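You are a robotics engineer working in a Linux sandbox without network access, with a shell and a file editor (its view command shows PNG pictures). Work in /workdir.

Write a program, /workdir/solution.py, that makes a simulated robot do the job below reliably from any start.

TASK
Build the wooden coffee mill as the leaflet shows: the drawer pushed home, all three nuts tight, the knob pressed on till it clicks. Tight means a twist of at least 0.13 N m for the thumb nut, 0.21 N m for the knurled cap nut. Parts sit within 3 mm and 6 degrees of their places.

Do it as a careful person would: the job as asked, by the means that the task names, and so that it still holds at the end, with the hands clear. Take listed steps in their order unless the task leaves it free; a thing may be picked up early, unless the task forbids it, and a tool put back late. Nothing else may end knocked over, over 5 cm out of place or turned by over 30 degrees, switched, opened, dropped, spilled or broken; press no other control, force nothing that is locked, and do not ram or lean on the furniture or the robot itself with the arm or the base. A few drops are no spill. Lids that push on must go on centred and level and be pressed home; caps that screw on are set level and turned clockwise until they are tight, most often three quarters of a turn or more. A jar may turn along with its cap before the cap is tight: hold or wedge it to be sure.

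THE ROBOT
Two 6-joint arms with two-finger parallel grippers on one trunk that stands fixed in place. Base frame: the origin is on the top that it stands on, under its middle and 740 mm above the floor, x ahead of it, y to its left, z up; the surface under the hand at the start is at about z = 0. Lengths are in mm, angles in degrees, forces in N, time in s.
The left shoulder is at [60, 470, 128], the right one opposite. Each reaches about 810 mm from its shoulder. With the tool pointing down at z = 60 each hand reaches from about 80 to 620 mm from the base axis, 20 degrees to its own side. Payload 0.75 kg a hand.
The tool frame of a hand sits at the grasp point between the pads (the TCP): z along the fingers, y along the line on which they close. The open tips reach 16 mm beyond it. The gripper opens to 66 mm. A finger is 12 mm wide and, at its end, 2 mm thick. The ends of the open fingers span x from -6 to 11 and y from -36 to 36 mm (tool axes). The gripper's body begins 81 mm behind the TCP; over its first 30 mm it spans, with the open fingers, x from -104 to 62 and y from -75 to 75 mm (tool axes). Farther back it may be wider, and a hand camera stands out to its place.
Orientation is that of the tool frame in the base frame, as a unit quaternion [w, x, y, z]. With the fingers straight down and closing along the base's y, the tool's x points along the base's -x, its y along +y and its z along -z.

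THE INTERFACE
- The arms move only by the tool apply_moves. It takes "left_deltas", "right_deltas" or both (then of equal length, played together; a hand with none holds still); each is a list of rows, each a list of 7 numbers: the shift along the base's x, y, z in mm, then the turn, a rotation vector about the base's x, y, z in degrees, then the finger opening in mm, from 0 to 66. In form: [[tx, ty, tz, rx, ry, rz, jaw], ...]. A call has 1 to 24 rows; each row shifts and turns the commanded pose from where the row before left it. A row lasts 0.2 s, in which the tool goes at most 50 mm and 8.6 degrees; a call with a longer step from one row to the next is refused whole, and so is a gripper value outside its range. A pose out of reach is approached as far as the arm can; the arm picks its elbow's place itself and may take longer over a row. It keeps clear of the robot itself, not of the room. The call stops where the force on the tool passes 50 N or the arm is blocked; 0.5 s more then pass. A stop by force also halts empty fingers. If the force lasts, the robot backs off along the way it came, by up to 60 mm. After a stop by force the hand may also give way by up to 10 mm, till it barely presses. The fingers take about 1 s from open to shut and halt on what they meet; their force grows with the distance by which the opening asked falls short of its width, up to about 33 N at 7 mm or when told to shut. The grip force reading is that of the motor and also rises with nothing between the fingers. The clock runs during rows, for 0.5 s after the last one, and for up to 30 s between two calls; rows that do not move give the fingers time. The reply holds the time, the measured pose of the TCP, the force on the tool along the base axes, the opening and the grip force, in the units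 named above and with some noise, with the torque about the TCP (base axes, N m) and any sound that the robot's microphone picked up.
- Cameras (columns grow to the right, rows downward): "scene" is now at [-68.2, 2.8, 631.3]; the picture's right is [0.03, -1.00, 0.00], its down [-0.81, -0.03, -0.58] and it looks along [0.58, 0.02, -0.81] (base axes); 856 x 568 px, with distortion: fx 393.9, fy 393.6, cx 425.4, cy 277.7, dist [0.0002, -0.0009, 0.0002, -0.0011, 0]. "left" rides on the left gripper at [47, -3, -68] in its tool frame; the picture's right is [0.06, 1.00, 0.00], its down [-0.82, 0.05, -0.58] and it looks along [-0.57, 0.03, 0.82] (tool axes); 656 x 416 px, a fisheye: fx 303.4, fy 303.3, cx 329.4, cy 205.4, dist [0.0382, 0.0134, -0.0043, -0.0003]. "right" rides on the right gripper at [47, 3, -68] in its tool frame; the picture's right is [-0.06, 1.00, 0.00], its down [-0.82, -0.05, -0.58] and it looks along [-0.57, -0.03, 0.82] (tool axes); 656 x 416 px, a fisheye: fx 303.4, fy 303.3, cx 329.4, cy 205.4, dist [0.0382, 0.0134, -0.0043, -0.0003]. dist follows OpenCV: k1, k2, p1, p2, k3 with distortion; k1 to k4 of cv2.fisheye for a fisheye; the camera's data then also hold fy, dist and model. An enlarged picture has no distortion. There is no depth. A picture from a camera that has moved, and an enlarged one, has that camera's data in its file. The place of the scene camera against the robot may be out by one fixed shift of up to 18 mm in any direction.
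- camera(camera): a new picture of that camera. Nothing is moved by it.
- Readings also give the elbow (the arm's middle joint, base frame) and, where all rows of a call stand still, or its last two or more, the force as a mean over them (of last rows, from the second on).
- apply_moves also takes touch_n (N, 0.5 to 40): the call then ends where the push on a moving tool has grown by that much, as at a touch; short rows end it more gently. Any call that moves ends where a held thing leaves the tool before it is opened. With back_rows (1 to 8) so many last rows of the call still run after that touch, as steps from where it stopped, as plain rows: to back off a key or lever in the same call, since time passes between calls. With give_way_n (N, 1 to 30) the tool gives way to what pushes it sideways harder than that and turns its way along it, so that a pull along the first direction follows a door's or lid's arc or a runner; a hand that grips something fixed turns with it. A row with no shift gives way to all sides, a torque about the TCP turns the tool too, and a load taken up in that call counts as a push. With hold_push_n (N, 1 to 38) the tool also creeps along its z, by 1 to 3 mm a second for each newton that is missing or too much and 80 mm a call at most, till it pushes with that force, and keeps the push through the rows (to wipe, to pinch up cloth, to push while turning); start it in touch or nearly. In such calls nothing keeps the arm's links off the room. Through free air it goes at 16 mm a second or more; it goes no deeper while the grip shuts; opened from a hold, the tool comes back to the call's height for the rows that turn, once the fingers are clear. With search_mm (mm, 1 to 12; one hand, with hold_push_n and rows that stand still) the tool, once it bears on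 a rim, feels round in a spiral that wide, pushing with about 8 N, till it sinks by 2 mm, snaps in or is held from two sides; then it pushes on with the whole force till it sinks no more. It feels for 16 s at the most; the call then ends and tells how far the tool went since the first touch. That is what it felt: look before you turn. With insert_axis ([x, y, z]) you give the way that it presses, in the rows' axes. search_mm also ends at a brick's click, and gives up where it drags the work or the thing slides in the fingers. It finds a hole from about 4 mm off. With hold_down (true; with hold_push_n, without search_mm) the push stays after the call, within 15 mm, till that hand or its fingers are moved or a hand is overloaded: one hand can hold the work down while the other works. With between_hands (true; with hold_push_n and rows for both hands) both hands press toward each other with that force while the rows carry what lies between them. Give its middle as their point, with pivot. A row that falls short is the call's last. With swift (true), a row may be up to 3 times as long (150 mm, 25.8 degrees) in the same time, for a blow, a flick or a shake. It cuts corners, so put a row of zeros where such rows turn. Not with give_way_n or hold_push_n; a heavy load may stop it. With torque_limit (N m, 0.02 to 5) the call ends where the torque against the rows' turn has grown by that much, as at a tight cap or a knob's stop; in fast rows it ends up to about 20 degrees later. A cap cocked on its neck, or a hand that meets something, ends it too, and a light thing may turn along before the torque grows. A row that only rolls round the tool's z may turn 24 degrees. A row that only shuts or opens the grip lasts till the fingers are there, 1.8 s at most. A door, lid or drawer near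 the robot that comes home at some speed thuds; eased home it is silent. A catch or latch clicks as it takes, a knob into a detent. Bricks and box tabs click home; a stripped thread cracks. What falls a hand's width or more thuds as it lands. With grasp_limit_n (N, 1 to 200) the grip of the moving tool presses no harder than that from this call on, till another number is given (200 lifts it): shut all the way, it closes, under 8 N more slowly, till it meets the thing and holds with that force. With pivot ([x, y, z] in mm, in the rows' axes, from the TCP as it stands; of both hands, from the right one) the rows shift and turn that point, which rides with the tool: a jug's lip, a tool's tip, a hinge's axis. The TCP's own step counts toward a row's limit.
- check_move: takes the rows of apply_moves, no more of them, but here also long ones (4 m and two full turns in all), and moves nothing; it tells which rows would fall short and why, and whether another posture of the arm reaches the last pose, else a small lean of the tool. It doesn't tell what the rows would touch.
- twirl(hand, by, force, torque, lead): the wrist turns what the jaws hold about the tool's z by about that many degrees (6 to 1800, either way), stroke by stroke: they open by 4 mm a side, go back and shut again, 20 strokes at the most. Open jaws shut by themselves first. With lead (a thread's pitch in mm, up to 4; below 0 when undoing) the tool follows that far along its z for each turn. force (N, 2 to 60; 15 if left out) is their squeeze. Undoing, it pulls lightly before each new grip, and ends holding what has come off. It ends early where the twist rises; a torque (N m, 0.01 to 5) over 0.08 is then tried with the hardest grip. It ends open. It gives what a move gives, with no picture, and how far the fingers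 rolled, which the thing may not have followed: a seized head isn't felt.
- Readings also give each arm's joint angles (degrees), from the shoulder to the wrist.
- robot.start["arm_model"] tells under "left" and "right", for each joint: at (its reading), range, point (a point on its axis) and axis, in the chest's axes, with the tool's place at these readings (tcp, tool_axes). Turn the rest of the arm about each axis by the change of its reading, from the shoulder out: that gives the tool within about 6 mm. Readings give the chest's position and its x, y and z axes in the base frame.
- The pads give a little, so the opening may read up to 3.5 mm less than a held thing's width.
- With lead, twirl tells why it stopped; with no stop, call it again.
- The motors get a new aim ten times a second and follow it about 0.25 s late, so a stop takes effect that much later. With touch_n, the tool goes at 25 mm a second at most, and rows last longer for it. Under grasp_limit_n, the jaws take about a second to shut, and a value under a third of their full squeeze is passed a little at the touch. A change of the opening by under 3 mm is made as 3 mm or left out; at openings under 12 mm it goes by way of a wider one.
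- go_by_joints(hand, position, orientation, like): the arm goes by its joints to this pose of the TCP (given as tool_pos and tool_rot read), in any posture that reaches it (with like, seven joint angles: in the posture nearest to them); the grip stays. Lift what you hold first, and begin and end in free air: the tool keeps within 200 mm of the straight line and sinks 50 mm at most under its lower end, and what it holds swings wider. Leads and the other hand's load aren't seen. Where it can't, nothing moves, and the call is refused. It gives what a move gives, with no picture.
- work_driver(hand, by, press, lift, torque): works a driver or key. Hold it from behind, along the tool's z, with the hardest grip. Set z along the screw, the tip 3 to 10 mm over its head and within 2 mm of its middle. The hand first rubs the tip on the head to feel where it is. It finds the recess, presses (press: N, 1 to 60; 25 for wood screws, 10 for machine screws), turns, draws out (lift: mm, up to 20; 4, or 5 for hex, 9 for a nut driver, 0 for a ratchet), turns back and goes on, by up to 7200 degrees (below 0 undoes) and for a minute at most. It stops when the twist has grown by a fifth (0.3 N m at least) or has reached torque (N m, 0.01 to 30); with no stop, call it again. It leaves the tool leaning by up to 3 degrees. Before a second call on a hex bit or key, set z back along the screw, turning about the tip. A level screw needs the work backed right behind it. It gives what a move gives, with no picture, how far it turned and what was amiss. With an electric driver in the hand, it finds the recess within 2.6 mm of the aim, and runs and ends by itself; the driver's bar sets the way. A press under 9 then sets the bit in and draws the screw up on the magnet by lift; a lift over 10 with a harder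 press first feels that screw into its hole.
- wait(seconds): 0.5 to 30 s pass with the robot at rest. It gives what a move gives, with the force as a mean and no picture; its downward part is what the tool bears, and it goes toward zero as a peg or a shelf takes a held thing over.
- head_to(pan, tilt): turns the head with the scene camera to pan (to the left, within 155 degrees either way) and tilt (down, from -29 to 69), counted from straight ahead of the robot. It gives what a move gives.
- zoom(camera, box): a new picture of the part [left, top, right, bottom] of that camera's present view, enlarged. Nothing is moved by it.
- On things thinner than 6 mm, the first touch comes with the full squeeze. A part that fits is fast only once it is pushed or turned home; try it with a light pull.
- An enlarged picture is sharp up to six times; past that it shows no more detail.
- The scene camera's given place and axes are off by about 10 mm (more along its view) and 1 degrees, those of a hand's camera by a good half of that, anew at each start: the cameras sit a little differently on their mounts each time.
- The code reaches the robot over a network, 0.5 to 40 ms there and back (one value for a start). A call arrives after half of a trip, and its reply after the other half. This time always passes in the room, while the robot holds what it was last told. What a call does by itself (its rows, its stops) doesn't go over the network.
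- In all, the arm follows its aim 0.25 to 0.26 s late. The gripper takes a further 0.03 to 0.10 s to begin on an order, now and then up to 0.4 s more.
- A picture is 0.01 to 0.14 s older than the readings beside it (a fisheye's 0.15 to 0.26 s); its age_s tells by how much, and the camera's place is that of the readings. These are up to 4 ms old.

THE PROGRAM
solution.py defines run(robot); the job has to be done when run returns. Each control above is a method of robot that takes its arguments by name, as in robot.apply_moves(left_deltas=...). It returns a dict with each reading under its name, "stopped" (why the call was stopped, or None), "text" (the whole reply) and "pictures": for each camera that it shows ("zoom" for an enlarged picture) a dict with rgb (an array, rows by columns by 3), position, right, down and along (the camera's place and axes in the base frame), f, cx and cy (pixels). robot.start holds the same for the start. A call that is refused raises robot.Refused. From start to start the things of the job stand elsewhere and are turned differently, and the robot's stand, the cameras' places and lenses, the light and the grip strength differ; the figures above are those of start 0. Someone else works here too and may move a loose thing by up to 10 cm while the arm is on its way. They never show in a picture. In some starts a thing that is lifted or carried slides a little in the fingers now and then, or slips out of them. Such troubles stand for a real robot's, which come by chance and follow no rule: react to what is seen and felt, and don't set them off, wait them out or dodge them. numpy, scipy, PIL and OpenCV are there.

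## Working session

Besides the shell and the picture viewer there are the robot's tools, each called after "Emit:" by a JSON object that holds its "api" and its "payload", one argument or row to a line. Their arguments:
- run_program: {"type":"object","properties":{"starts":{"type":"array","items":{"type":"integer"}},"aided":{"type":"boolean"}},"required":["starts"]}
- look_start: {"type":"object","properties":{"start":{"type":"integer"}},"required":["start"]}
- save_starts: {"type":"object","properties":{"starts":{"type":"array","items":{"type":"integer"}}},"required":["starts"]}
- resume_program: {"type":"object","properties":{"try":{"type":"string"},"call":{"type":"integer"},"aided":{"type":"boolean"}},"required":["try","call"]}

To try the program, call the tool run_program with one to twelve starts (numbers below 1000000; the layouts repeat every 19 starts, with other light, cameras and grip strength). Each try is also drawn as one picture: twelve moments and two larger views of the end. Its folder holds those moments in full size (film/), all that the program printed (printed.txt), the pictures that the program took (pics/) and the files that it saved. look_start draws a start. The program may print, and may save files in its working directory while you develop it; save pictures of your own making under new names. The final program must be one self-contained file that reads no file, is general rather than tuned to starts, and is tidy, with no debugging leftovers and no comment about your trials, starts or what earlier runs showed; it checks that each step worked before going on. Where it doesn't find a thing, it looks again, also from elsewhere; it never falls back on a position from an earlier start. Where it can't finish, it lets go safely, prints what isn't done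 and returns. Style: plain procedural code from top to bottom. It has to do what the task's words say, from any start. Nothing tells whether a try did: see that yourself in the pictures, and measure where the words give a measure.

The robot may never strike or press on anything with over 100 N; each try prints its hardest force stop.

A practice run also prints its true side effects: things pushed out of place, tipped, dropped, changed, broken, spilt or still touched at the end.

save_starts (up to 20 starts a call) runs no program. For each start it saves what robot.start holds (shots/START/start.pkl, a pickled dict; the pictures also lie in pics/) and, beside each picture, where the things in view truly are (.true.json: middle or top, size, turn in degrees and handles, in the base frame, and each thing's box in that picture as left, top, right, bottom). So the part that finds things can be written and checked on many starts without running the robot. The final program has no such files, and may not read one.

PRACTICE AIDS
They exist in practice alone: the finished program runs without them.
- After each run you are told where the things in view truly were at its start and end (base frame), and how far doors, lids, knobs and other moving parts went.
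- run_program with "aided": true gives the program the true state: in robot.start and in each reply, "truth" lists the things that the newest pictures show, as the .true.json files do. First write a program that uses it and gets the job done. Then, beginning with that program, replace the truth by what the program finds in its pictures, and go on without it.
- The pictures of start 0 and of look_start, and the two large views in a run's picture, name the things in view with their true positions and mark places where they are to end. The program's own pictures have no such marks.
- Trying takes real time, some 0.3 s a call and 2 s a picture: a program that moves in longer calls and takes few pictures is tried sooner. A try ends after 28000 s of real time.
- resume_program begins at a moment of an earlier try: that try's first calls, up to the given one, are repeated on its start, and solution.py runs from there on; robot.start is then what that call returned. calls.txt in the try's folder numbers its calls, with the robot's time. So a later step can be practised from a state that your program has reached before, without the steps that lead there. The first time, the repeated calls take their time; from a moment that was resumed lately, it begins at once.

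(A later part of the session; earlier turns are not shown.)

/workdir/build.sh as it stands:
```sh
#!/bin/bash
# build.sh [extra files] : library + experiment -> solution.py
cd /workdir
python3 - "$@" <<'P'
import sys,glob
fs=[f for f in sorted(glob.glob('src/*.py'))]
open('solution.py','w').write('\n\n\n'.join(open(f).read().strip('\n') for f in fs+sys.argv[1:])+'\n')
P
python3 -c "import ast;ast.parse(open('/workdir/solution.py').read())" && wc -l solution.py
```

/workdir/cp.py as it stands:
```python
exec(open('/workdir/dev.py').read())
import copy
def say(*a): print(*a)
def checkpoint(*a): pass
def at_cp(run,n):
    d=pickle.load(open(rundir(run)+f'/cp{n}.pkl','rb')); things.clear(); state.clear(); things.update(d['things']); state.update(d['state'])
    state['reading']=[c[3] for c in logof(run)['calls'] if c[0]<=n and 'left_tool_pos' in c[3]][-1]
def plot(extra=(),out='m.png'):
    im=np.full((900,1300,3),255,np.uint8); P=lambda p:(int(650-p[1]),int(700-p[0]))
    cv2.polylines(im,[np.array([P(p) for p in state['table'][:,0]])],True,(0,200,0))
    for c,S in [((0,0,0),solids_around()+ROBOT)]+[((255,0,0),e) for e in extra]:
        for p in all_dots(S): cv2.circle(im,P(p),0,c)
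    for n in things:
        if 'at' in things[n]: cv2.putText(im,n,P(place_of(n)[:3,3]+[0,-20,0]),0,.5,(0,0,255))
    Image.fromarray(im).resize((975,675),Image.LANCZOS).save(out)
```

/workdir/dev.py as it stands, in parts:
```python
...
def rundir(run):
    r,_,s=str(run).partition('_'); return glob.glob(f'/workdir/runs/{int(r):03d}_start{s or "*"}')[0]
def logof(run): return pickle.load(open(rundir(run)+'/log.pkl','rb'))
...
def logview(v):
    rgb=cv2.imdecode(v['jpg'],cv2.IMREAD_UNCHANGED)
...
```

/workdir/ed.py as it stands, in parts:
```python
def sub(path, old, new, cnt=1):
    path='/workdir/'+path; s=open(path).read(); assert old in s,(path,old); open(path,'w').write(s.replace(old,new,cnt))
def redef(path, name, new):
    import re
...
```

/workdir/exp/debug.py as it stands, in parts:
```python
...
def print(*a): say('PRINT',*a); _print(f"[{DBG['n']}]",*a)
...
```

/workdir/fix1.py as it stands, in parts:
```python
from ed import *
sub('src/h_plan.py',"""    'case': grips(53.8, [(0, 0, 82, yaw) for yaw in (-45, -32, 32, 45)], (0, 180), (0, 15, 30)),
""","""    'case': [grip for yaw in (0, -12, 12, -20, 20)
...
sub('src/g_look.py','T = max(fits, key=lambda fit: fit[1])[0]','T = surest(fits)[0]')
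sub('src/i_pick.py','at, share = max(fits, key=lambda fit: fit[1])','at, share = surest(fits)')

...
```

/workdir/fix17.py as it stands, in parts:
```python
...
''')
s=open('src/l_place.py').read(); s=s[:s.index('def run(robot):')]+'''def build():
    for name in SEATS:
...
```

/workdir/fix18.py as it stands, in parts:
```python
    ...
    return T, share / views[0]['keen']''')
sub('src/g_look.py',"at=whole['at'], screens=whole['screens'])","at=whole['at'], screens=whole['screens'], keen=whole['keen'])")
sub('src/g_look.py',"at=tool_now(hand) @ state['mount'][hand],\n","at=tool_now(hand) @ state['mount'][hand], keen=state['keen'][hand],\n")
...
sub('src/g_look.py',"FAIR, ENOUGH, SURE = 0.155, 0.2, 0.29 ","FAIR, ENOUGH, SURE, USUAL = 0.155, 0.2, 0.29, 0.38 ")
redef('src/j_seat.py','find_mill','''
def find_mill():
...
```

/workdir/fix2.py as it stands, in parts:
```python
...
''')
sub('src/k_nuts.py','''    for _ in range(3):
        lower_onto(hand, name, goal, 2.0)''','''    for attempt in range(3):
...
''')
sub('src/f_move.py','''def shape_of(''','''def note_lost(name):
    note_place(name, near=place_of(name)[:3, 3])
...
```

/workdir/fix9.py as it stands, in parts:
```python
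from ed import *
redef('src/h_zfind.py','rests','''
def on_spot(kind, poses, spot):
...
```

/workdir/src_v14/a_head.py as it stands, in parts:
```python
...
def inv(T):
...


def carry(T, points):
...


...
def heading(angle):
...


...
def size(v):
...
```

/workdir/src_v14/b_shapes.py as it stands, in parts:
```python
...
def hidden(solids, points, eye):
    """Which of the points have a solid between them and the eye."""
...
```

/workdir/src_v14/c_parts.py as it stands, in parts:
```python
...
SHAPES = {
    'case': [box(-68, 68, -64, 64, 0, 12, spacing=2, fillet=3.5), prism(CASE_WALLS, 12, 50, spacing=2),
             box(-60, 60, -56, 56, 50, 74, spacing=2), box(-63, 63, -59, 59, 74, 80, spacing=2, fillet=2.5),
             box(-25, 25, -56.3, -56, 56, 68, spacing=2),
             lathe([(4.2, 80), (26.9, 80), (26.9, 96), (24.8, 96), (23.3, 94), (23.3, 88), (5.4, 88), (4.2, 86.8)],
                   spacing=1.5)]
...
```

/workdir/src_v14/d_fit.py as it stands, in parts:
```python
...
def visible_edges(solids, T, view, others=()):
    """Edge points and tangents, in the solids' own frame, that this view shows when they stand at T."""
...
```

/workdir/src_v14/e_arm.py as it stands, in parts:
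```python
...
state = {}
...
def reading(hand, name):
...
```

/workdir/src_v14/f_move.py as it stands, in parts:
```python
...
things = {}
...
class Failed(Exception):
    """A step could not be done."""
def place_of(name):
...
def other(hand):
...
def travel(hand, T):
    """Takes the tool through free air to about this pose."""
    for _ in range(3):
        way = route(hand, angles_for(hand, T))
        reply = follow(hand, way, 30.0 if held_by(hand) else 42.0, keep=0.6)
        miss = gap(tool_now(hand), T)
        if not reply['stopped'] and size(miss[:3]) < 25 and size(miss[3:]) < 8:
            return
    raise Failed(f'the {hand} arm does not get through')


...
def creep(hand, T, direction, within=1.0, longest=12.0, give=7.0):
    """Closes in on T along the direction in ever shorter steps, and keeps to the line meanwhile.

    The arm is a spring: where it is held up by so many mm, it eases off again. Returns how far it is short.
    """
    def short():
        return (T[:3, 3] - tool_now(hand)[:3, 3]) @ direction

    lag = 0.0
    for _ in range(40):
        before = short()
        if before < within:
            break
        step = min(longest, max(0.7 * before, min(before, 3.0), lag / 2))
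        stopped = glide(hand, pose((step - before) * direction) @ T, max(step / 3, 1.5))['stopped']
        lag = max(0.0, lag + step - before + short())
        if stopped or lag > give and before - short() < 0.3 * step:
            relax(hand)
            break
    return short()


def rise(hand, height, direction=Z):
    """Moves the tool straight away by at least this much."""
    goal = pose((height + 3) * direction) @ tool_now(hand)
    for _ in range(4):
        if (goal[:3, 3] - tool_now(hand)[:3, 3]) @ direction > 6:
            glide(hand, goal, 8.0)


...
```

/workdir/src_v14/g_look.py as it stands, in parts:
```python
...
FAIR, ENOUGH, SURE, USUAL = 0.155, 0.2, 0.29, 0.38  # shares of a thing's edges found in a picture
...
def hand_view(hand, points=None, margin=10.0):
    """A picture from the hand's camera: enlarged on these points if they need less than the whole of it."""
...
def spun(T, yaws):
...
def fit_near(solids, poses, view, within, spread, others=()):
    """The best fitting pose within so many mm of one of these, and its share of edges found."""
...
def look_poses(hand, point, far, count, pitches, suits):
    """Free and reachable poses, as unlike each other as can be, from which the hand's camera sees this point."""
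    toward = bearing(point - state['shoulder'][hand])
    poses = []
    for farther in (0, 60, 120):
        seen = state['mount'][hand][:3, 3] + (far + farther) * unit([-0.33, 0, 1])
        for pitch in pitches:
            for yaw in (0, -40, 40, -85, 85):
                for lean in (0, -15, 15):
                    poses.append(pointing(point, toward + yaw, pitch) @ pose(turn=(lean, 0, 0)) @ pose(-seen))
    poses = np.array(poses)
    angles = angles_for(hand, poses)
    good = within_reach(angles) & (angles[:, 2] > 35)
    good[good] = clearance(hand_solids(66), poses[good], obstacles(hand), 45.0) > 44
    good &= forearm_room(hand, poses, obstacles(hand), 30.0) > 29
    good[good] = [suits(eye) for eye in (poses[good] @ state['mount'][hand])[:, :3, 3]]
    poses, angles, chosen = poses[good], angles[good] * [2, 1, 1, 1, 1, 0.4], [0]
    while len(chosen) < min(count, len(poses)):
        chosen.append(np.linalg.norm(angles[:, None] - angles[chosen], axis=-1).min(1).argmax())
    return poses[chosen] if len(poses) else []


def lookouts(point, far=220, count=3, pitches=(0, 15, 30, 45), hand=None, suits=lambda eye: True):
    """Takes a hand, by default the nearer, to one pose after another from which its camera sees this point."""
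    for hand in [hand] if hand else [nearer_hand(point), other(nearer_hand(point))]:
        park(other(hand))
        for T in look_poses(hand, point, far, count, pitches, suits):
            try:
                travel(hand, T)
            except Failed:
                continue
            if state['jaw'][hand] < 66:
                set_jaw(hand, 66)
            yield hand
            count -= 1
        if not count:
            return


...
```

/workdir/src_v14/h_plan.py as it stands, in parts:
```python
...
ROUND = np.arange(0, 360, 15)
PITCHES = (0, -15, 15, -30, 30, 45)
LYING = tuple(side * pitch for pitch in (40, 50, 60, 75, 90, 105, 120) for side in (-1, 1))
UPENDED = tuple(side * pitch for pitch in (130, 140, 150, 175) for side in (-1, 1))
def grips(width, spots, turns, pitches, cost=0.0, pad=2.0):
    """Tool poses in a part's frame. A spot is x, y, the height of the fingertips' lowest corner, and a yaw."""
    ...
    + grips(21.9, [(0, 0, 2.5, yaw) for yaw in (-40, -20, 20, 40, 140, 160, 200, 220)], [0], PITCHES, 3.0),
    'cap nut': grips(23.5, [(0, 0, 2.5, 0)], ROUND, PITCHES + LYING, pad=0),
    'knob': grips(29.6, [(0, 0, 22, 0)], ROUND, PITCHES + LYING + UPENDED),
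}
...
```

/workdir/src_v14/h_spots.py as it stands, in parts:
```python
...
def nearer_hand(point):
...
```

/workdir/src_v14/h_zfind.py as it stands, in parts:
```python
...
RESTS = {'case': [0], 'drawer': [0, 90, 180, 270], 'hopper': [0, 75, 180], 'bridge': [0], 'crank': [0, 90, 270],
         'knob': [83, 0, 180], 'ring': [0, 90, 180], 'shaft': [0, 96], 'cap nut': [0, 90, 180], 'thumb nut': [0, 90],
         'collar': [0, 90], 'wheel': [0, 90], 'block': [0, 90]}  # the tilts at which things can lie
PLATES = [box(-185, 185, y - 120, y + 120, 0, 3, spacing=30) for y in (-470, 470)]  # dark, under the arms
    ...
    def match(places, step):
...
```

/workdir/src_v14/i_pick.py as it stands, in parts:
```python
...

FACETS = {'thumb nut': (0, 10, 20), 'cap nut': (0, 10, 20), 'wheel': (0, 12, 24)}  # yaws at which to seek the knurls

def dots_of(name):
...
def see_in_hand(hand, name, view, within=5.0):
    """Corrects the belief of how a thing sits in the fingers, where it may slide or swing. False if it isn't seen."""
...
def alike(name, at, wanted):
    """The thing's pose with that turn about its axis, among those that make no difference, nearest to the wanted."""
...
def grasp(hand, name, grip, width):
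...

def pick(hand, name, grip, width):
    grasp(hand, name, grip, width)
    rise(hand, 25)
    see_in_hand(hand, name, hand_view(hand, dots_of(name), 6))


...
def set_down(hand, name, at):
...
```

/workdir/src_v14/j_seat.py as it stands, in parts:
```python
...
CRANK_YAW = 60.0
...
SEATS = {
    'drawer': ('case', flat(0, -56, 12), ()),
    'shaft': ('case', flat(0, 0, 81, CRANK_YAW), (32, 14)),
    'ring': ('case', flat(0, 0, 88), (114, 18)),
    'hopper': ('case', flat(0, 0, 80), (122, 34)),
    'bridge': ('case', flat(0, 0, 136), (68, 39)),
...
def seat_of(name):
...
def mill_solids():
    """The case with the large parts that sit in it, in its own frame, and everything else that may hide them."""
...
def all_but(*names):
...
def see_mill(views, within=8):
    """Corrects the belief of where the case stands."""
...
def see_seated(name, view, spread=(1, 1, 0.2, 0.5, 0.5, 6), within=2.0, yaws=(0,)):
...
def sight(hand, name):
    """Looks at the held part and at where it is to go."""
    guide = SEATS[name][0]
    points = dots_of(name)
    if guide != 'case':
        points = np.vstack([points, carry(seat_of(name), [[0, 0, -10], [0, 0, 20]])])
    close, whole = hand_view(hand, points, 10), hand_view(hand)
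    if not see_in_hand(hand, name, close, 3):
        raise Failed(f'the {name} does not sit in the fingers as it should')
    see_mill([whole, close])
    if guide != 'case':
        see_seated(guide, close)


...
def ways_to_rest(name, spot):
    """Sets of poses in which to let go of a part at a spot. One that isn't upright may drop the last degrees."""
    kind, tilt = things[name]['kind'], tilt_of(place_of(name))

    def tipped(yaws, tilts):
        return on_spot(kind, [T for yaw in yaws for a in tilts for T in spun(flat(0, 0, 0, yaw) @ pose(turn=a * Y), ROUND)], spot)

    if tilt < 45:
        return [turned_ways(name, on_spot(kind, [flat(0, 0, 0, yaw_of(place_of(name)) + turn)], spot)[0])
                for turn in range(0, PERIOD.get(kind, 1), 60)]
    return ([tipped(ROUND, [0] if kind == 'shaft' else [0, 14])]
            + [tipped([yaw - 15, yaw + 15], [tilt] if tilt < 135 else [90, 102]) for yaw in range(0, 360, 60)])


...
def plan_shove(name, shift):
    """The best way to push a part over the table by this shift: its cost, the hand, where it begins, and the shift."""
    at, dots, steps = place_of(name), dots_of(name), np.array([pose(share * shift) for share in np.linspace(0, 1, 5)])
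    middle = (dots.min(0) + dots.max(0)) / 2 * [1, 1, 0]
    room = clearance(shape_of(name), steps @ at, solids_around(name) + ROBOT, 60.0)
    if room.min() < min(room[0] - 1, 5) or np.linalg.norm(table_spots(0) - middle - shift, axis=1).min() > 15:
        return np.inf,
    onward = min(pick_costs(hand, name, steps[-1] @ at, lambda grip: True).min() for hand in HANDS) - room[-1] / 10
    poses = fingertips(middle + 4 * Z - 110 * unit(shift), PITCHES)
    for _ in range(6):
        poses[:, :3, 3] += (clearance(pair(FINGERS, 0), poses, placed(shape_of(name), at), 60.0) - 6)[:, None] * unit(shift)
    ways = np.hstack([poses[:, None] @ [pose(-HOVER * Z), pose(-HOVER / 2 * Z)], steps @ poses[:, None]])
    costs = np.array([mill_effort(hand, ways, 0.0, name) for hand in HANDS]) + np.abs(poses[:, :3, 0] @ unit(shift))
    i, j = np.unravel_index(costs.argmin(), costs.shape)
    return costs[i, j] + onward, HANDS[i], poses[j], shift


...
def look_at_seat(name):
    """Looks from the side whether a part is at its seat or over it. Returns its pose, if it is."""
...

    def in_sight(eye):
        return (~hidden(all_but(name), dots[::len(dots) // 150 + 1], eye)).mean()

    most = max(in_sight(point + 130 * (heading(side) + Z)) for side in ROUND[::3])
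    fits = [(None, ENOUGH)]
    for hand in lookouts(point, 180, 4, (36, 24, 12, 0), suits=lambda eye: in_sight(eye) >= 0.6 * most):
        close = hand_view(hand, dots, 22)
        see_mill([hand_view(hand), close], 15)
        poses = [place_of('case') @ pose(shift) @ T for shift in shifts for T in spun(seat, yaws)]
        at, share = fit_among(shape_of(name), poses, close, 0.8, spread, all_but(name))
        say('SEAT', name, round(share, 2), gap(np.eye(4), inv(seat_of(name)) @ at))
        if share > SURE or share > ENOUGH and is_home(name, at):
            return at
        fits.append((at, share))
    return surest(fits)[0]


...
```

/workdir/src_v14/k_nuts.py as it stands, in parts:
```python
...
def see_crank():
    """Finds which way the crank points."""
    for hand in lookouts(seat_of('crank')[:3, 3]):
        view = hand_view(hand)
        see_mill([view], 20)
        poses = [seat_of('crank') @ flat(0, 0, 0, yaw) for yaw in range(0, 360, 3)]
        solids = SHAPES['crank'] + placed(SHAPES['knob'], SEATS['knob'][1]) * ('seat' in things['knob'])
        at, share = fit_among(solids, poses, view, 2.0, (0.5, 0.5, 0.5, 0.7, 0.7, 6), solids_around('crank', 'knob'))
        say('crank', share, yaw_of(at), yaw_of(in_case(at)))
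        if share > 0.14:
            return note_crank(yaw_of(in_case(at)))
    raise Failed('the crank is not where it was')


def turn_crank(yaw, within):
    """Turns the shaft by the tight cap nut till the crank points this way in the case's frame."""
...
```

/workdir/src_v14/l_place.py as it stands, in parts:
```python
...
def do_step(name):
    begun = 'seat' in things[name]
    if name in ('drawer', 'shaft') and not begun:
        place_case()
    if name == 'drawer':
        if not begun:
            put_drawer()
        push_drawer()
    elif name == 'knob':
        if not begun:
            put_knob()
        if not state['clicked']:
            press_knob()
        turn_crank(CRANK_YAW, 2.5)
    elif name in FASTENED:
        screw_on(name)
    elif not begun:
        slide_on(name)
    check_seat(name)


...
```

```bash
cd /workdir && sed -n '/def logof/,$p' dev.py; cat > an41.py <<'E'
exec(open('cp.py').read())
def say(*a): pass
import os
for s in sys.argv[1:]:
    run='40_'+s; L=logof(run); V=L['views']
    cps=sorted(int(os.path.basename(f)[2:-4]) for f in glob.glob(rundir(run)+'/cp*.pkl')); at_cp(run,cps[-1])
    for a,b in zip(V,V[1:]):
        if 'held' in a['things']['knob'] and b['n']==a['n']+1 and b['fisheye'] is not None and a['tool'][2,3]>150:
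            things.clear(); things.update(copy.deepcopy(a['things'])); h=a['hand']
            state['reading']=[c[3] for c in L['calls'] if c[0]<=a['n'] and 'left_tool_pos' in c[3]][-1]
            close,whole=[dict(logview(v),keen=state['keen'][h]) for v in (a,b)]
            if size((seat_of('knob')-place_of('knob'))[:2,3])>15: continue
            before=place_of('crank'); so,ot=mill_solids(); ne=len(visible_edges(so,place_of('case'),whole,ot)[0])
            try: see_mill([whole,close])
            except Failed: print('fail')
            out=[]
            for poses,within,spread in (([place_of('crank')],2,(1,1,.2,.5,.5,6)),([before,place_of('crank')],4,(2,2,1,.5,.5,6)),(spun(before,(0,-3,3)),5,(2,2,2,.5,.5,6))):
                at,sh=fit_near(SHAPES['crank'],poses,close,within,spread,all_but('crank'))
                out+= [round(sh,2),(place_of('knob')-at@SEATS['knob'][1])[:3,3].round(1)]
            print(s,a['n'],ne,*out,flush=True)
E
python3 an41.py 66 14 39 53 62 63 67 68 69 70 72
```

```text
def logof(run): return pickle.load(open(rundir(run)+'/log.pkl','rb'))
def zooms(run): return sorted(glob.glob(f'/workdir/runs/{run:03d}_*/pics/*_zoom.png'),key=lambda s:int(s.split('/')[-1].split('_')[0]))
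def logview(v):
    rgb=cv2.imdecode(v['jpg'],cv2.IMREAD_UNCHANGED)
    return dict(v,rgb=rgb,tone=np.sqrt(rgb.astype(np.float32)+4),layers={},keen=v.get('keen',1.),screens=placed(pair(SCREENS,v['gap']),v['tool']))
66 882 126 0.37 [ 1.1 -0.9 41.8] 0.39 [ 1.3 -0.5 41.4] 0.38 [ 1.4 -0.5 41.4]
66 886 157 0.1 [-0.9 -3.5 24.2] 0.39 [ 0.7  1.7 23.4] 0.42 [ 0.9  1.8 23.2]
66 911 97 0.38 [-0.   6.5 15.6] 0.38 [-0.6  5.5 16.3] 0.39 [-0.4  5.8 16.1]
66 915 139 0.12 [ 3.  -3.7 26.1] 0.48 [ 0.5  1.9 25. ] 0.48 [ 0.5  1.9 24.9]
66 943 99 0.04 [ 1.8  1.8 14. ] 0.12 [ 0.6 -1.2 16.8] 0.42 [-4.   4.7 15.9]
66 947 120 0.11 [-1.1  0.5 24.8] 0.11 [ 0.   1.7 26.7] 0.46 [-6.1  5.3 25. ]
66 971 102 0.1 [ 0.4  7.7 12.6] 0.17 [-3.   4.  15.1] 0.37 [-4.7  2.5 15.3]
66 1004 96 0.39 [ 0.8  1.  42.3] 0.38 [ 1.   1.2 42.1] 0.38 [ 1.   1.2 42.1]
66 1008 160 0.1 [-2.1 -4.1 24.1] 0.39 [-0.   1.7 23.5] 0.42 [-0.1  1.6 23.5]
66 1032 93 0.42 [ 0.9  5.9 15.2] 0.43 [ 0.2  4.7 16. ] 0.43 [ 0.1  4.5 16.2]
66 1036 153 0.08 [ 2.7 -1.9 25.9] 0.48 [-0.5  0.4 24.7] 0.48 [-0.4  0.4 24.7]
66 1066 94 0.18 [ 0.5  6.  13.3] 0.37 [-2.6  1.8 15.4] 0.37 [-2.6  1.8 15.4]
66 1069 99 0.14 [-1.4  6.7 25.9] 0.35 [-3.4  4.  26.1] 0.36 [-3.5  3.9 26.2]
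66 1095 91 0.21 [ 0.9  1.  12.3] 0.41 [-1.6 -4.1 15.2] 0.41 [-1.7 -4.2 15.2]
66 1128 245 0.42 [-0.5  0.2 40.6] 0.41 [-0.9 -0.2 41. ] 0.4 [-0.8 -0.2 41.1]
66 1133 236 0.47 [ 1.5  2.2 25.2] 0.47 [ 1.5  2.2 25.2] 0.46 [ 1.1  1.8 25.6]
66 1142 384 0.34 [1.5 1.7 0.2] 0.66 [-0.1  0.1  2. ] 0.66 [-0.2  0.   2.1]
14 903 441 0.43 [-1.8  1.2 39.9] 0.43 [-1.8  1.1 39.8] 0.43 [-2.   1.6 40.3]
14 908 557 0.46 [ 0.8  0.3 25.3] 0.46 [ 0.9  0.2 25.1] 0.47 [ 1.  -0.2 24.7]
14 918 735 0.42 [-0.3 -0.   1.8] 0.51 [ 0.9 -1.5  0.3] 0.56 [ 1.  -1.6  0.3]
39 952 481 0.49 [-0.8 -1.7 40. ] 0.51 [-0.8 -1.6 39.8] 0.5 [-0.7 -1.5 39.7]
39 956 617 0.48 [ 1.2  1.4 23.8] 0.53 [ 1.1  0.5 24.7] 0.54 [ 1.1  0.6 24.6]
39 963 736 0.56 [0.5 1.2 0.7] 0.56 [0.5 1.2 0.7] 0.57 [0.5 1.1 0.8]
53 911 701 0.65 [-1.1  0.4 46.9] 0.67 [-1.1  0.3 46.7] 0.67 [-1.   0.1 44.9]
53 915 677 0.48 [-0.1 -1.1 24.6] 0.47 [-0.1 -1.1 24.3] 0.47 [-0.2 -1.1 24.9]
53 930 629 0.3 [ 0.2 -0.4  2.5] 0.53 [-0.2 -2.   2.7] 0.54 [-0.2 -2.   2.3]
62 891 829 0.46 [-4.4  3.1 45.5] 0.61 [-3.8  2.9 42.3] 0.61 [-3.8  2.9 42.2]
62 895 741 0.49 [ 0.8  0.6 25.7] 0.52 [ 0.8  0.6 25.5] 0.53 [ 0.4  0.8 27.6]
62 906 578 0.64 [ 0.9 -0.  -0.5] 0.65 [ 0.9 -0.  -0.6] 0.63 [ 0.8 -0.  -0.3]
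63 923 305 0.42 [ 0.6  1.2 40. ] 0.41 [ 0.6  1.2 39.9] 0.4 [ 0.5  1.  40. ]
63 929 357 0.43 [-0.4 -0.7 22.7] 0.43 [-0.4 -0.6 22.5] 0.43 [-0.4 -0.6 22.5]
63 939 581 0.39 [0.2 1.2 0.8] 0.33 [0.2 1.1 1. ] 0.33 [0.2 1.  1.1]
67 840 279 0.44 [ 1.5  1.3 39.2] 0.43 [ 1.5  1.3 39.2] 0.42 [ 1.7  0.4 40. ]
67 845 330 0.39 [ 0.6 -0.4 25. ] 0.39 [ 0.7 -1.  25.8] 0.39 [ 0.7 -1.  25.8]
67 854 533 0.28 [-0.2  3.  -0.7] 0.43 [0.3 0.7 1.3] 0.49 [0.3 0.5 1.5]
68 948 699 0.46 [ 3.  -2.  46.7] 0.47 [ 3.  -2.  46.7] 0.42 [ 2.8 -2.  45.4]
68 951 662 0.48 [-1.   0.4 23.3] 0.5 [-0.7  0.5 24.7] 0.51 [-0.8  0.5 24.3]
68 961 591 0.43 [-0.6 -0.6 -0.6] 0.46 [-0.6 -0.6 -0.5] 0.44 [-0.5 -0.6 -0.1]
69 853 303 0.5 [ 2.4 -0.1 43.5] 0.51 [ 2.5 -0.3 43.7] 0.51 [ 2.6 -0.3 43.8]
69 856 339 0.5 [ 0.8 -1.  26.6] 0.5 [ 0.8 -1.1 26.7] 0.5 [ 0.8 -1.1 26.7]
69 864 543 0.52 [-0.3 -0.1  1.2] 0.51 [-0.4  0.2  0.9] 0.52 [-0.4  0.1  1. ]
70 876 279 0.51 [ 4.5 -1.9 44.8] 0.51 [ 4.5 -1.9 44.9] 0.51 [ 4.4 -1.8 44.6]
70 879 251 0.53 [-0.3  0.1 26.1] 0.57 [-0.5  0.3 25.6] 0.58 [-0.5  0.3 25.5]
70 894 144 0.6 [-0.   0.   1.4] 0.59 [-0.2  0.1  1.1] 0.6 [-0.2  0.2  0.9]
72 983 453 0.46 [ 1.  -1.4 40.5] 0.47 [ 0.8 -1.8 40.9] 0.47 [ 0.8 -1.8 40.9]
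72 987 483 0.48 [-1.   1.5 25.6] 0.49 [-1.1  1.3 25.9] 0.48 [-1.1  1.6 25.6]
72 996 646 0.58 [0.4 1.3 0.4] 0.57 [0.3 1.1 0.6] 0.58 [0.3 1.1 0.7]
```

```bash
cd /workdir && cat > e1.py <<'E'
from ed import *
sub('src/j_seat.py',"""    close, whole = hand_view(hand, points, 10), hand_view(hand)
    if not see_in_hand(hand, name, close, 3):
        raise Failed(f'the {name} does not sit in the fingers as it should')
    see_mill([whole, close])
    if guide != 'case':
        see_seated(guide, close)
""","""    close = hand_view(hand, points, 10)
    if not see_in_hand(hand, name, close, 3):
        raise Failed(f'the {name} does not sit in the fingers as it should')
    if guide != 'crank':
        see_mill([hand_view(hand), close])
    elif see_seated(guide, close, (2, 2, 2, 0.5, 0.5, 6), 6.0, (0, -3, 3)) < FAIR:
        raise Failed('the crank is not where it was')
    if guide == 'shaft':
        see_seated(guide, close)
""")
sub('src/j_seat.py',"""    def in_sight(eye):
        return (~hidden(all_but(name), dots[::len(dots) // 150 + 1], eye)).mean()

    most = max(in_sight(point + 130 * (heading(side) + Z)) for side in ROUND[::3])
    fits = [(None, ENOUGH)]
    for hand in lookouts(point, 180, 4, (36, 24, 12, 0), suits=lambda eye: in_sight(eye) >= 0.6 * most):
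        close = hand_view(hand, dots, 22)
        see_mill([hand_view(hand), close], 15)
""","""    def in_sight(eye):
        return (~hidden(all_but(name), dots[::len(dots) // 150 + 1], eye)).mean()

    def suits(camera):
        right, down, ahead = carry(inv(camera) @ place_of('case'), 80 * Z)
        return size([right / 2, down]) < 0.85 * ahead and in_sight(camera[:3, 3]) >= 0.6 * most

    most = max(in_sight(point + 130 * (heading(side) + Z)) for side in ROUND[::3])
    fits = [(None, ENOUGH)]
    for hand in lookouts(point, 180, 4, (36, 24, 12, 0), suits=suits):
        close = hand_view(hand, dots, 22)
        try:
            see_mill([hand_view(hand), close], 15)
        except Failed:
            continue
""")
sub('src/g_look.py',"[suits(eye) for eye in (poses[good] @ state['mount'][hand])[:, :3, 3]]","[suits(camera) for camera in poses[good] @ state['mount'][hand]]")
sub('src/g_look.py',"suits=lambda eye: True","suits=lambda camera: True")
sub('src/k_nuts.py',"""        see_mill([view], 20)
""","""        try:
            see_mill([view], 20)
        except Failed:
            continue
""")
sub('src/j_seat.py',"[tilt] if tilt < 135 else [90, 102]","[tilt] if tilt < 110 else [90, 102]")
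sub('src/h_zfind.py',"""         'knob': [83, 0, 180], 'ring': [0, 90, 180], 'shaft': [0, 96], 'cap nut': [0, 90, 180], 'thumb nut': [0, 90],
         'collar': [0, 90], 'wheel': [0, 90], 'block': [0, 90]}""","""         'knob': [83, 0, 180, 134], 'ring': [0, 90, 180], 'shaft': [0, 96], 'cap nut': [0, 90, 180, 121, 147],
         'thumb nut': [0, 90], 'collar': [0, 90], 'wheel': [0, 90], 'block': [0, 90]}""")
sub('src/h_plan.py',"grips(23.5, [(0, 0, 2.5, 0)], ROUND, PITCHES + LYING, pad=0),","""grips(23.5, [(0, 0, 2.5, 0)], ROUND, PITCHES + LYING, pad=0)
    + grips(23.5, [(0, 0, 0, 0)], ROUND, UPENDED, pad=0),""")
sub('src/i_pick.py',"{'thumb nut': (0, 10, 20), 'cap nut': (0, 10, 20), 'wheel': (0, 12, 24)}  # yaws at which to seek the knurls","{'thumb nut': (0, 10, -10), 'cap nut': (0, 10, -10), 'wheel': (0, 12, -12)}  # yaws at which to seek the knurls")
redef('src/i_pick.py','pick','''def pick(hand, name, grip, width, goal):
    """Takes a thing up. Returns its goal, turned about its axis so that the tool gets there as it was planned."""
    grasp(hand, name, grip, width)
    rise(hand, 25)
    see_in_hand(hand, name, hand_view(hand, dots_of(name), 6))
    return alike(name, goal, goal @ grip @ things[name]['held'][1])
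''')
sub('src/j_seat.py',"""    pick(hand, name, grip, width)
    set_down(hand, name, goal)
""","""    set_down(hand, name, pick(hand, name, grip, width, goal))
""")
sub('src/j_seat.py',"""    pick(hand, name, grip, width)
    return hand, goal
""","""    return hand, pick(hand, name, grip, width, goal)
""")
sub('src/f_move.py',"""        if stopped or lag > give and before - short() < 0.3 * step:
""","""        if stopped or lag > give and before - short() < 0.3 * step or -direction @ reading(hand, 'ft_force') > 32:
""")
sub('src/j_seat.py',"""    for _ in range(3):
        at = look_at_seat('drawer')
        if at is None or carry(inv(seat_of('drawer')), at[:3, 3])[1] > -1.3:""","""    for allowed in (1.3, 2.0, 2.0):
        at = look_at_seat('drawer')
        if at is None or -carry(inv(seat_of('drawer')), at[:3, 3])[1] < allowed:""")
sub('src/l_place.py',"turn_crank(CRANK_YAW, 2.5)","turn_crank(CRANK_YAW, 1.8)")
sub('src/k_nuts.py',"""    for _ in range(4):
        see_crank()""","""    for _ in range(6):
        see_crank()""")
E
python3 e1.py; grep -n "pick(" src/*.py exp/full.py exp/debug.py; sed -n 95,175p src/e_arm.py; cat > an42.py <<'E'
import glob,re,numpy as np
# largest force against the commanded direction in short moves
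for d in sorted(glob.glob('runs/03[5-7]_*/log.txt')+glob.glob('runs/040_*/log.txt')):
    out=[]
    for l in open(d):
        m=re.match(r'\[(\d+)\] +move (\w+) (\d+) cmd \[(.*?)\] got \[(.*?)\] at \[(.*?)\] F \[(.*?)\]',l)
        if m:
            c,F=[np.array(m[i].split(),float) for i in (4,7)]
            if np.linalg.norm(c)>1 and -F@c/np.linalg.norm(c)>26: out.append((int(m[1]),int(m[3]),round(-F@c/np.linalg.norm(c))))
    if out: print(d[5:17],out[:12])
E
python3 an42.py
```

```text
src/i_pick.py:94:def pick(hand, name, grip, width, goal):
src/j_seat.py:171:    set_down(hand, name, pick(hand, name, grip, width, goal))
src/j_seat.py:231:    return hand, pick(hand, name, grip, width, goal)


def sag(angles):
    """How far each joint hangs beyond its command."""
    return np.array([0, max(stretch(angles) - 140, 0) / 310, 0.55, 0, 0, 0])


def friction(angles):
    """How far each joint trails its command."""
    return np.array([0.1, max(stretch(angles) - 40, 150) / 550, 0.45, 0.13, 0.14, 0.1])


def relax(hand):
    """Takes all push out of the arm: it gets a known command under which it stays where it is."""
    angles = angles_now(hand)
    state['slack'][hand] = np.zeros(6)
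    state['command'][hand] = T = arm_pose(hand, angles - sag(angles))
    try:
        ask('go_by_joints', hand=hand, position=T[:3, 3].tolist(), like=list(reading(hand, 'joint angles')),
            orientation=np.roll(Rotation.from_matrix(T[:3, :3]).as_quat(), 1).tolist())
    except state['robot'].Refused:
        state['command'][hand] = arm_pose(hand, angles)


def play(hand, rows, **options):
    """Plays rows of any number. A stop takes the push out of both arms."""
    for first in range(0, len(rows), 24):
        deltas = [[*map(float, row), float(state['jaw'][hand])] for row in rows[first:first + 24]]
        reply = ask('apply_moves', **{hand + '_deltas': deltas}, **options)
        for row in rows[first:first + 24]:
            state['command'][hand] = nudge(state['command'][hand], row)
        if reply['stopped'] or 'out of reach' in reply['text']:
            for either in HANDS:
                relax(either)
            if 'left the tool' in reply['text'] and held_by(hand):
                raise Failed(f'the {held_by(hand)} slipped from the fingers')
            break
    return reply


def command_angles(hand, commands):
    """Takes the command through these joint angles."""
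    poses, rows = [state['command'][hand], *arm_pose(hand, np.array(commands))], []
    for A, B in zip(poses, poses[1:]):
        move = gap(A, B)
        parts = int(max(size(move[:3]) / 49, size(move[3:]) / 8.5)) + 1
        rows += [move / parts] * parts
    return play(hand, rows + [STILL])


def follow(hand, way, step=40.0, keep=1.0):
    """Takes the arm from the first of these joint angles through the others, and takes up its slack as it goes.

    keep is the share that stays, from row to row, of what the command is ahead beyond the slack.
    """
    commands, slack = [], state['slack'][hand]
    ahead = arm_angles(hand, state['command'][hand]) + sag(way[0]) - slack - way[0]
    for a, b in zip(way, way[1:]):
        poses = arm_pose(hand, np.linspace(a, b, 7))
        moves = np.array([gap(A, B) for A, B in zip(poses, poses[1:])])
        longest = max(np.linalg.norm(moves[:, :3], axis=1).max() / step, np.linalg.norm(moves[:, 3:], axis=1).max() / 7.5)
        count = int(6 * longest) + 1
        for angles in np.linspace(a, b, count + 1)[1:]:
            slack, ahead = np.clip(slack + 3 * (b - a) / count, -friction(angles), friction(angles)), keep * ahead
            commands.append(angles - sag(angles) + slack + ahead)
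    state['slack'][hand] = slack
    return command_angles(hand, commands)


def press(hand, angles, force):
    """Sets the command so that the joints, standing at these angles, press the fingertips with this force vector."""
    tips = carry(tool_at(hand, angles + np.vstack([np.zeros(6), 0.1 * np.eye(6)])), [TIP])[:, 0]
    torques = np.degrees((tips[1:] - tips[0]) @ force) / 100
    start = arm_angles(hand, state['command'][hand])
    return command_angles(hand, np.linspace(start, angles - sag(angles) + torques / STIFFNESS, 4)[1:])


def roll(hand, angle, step=23.5, **options):
    """Turns the last joint alone; clockwise as seen from behind the hand."""
    count = int(abs(angle) / step) + 1
    return play(hand, [np.r_[0, 0, 0, state['command'][hand][:3, 2] * angle / count]] * count + [STILL], **options)
035_start19/ [(517, 4, 38), (566, 4, 32)]
035_start20/ [(420, 4, 27)]
035_start21/ [(377, 4, 27)]
035_start22/ [(467, 4, 34), (509, 4, 30)]
035_start23/ [(891, 4, 33)]
035_start24/ [(416, 4, 28)]
035_start25/ [(540, 4, 28)]
035_start27/ [(317, 5, 34), (496, 4, 34), (541, 4, 35), (993, 4, 26)]
035_start31/ [(393, 4, 29)]
036_start26/ [(365, 4, 29), (491, 5, 26)]
036_start29/ [(361, 4, 28)]
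036_start30/ [(489, 4, 34), (530, 4, 29)]
036_start32/ [(930, 4, 35)]
036_start33/ [(402, 4, 29)]
036_start36/ [(509, 5, 29)]
036_start37/ [(459, 4, 26), (502, 4, 27), (564, 4, 31), (972, 4, 27), (973, 4, 32)]
036_start38/ [(566, 4, 36), (606, 4, 34)]
036_start45/ [(393, 5, 28), (918, 4, 30)]
036_start46/ [(468, 4, 35), (512, 4, 37)]
037_start33/ [(389, 4, 31), (432, 4, 28)]
037_start40/ [(373, 4, 28), (506, 4, 27)]
037_start41/ [(123, 5, 26), (415, 3, 29), (614, 4, 29), (738, 4, 29), (1155, 4, 27), (1156, 4, 29)]
037_start43/ [(371, 4, 33), (415, 4, 27)]
037_start44/ [(594, 4, 29)]
037_start47/ [(103, 4, 33)]
037_start49/ [(494, 4, 28), (871, 4, 27)]
037_start50/ [(366, 4, 28)]
040_start14/ [(399, 4, 27)]
040_start39/ [(375, 4, 27), (933, 3, 27)]
040_start53/ [(91, 4, 29), (411, 4, 28), (542, 4, 26)]
040_start62/ [(393, 4, 32), (438, 4, 30)]
040_start63/ [(499, 5, 31), (545, 4, 30)]
040_start68/ [(112, 3, 27)]
040_start69/ [(377, 4, 28)]
040_start70/ [(217, 5, 34), (933, 4, 28), (934, 4, 33)]
040_start71/ [(392, 4, 31), (436, 4, 28)]
040_start72/ [(964, 3, 27)]
```

```bash
cd /workdir && cat > an43.py <<'E'
exec(open('cp.py').read())
def say(*a): pass
import os,re
class Done(Exception): pass
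def lookouts(point, far=220, count=3, pitches=(0, 15, 30, 45), hand=None, suits=None):
    global OUT; OUT=[]
    for h in [nearer_hand(point), other(nearer_hand(point))]:
        P=look_poses(h,point,far,count,pitches,suits); OUT.append(len(P))
    raise Done
for s in sys.argv[1:]:
    run='40_'+s; L=logof(run); _logof=logof; logof=lambda r:L; out=[]
    for l in open(rundir(run)+'/log.txt'):
        m=re.match(r'\[(\d+)\] CHECKPOINT (.+) resume',l)
        if m and m[2] in SEATS:
            at_cp(run,int(m[1]))
            for nm in [m[2]]+['drawer']*(m[2]=='knob'):
                try: look_at_seat(nm)
                except Done:
                    if OUT[0]<4: out.append((nm,OUT))
    logof=_logof
    print(s,out,flush=True)
E
time python3 an43.py 66 14 39 53 62 63 67 68 69 70 72
```

```text
66 []
14 []
39 []
53 []
62 []
63 []
67 []
68 []
69 []
70 []
72 []
real	0m56.451s
user	0m47.420s
sys	0m2.504s
```

```bash
cd /workdir && rm -rf runs/03*/pics runs/040*/pics && df -h . | tail -1 && ./build.sh exp/debug.py exp/full.py && python3 chk.py; awk 'length>130' src/*.py | head
```

```text
/dev/vda        252G   12G   70G  15% /
2716 solution.py
unused ['finger_solids', 'finger_screen', 'Image', 'begin', 'restore', 'again']
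        relay = (from_shoulders(place_of(name)[:3, 3]) > (535 if 'nut' in name else 590)) * {'shaft': 6, 'drawer': 4}.get(name, 1.5)
```

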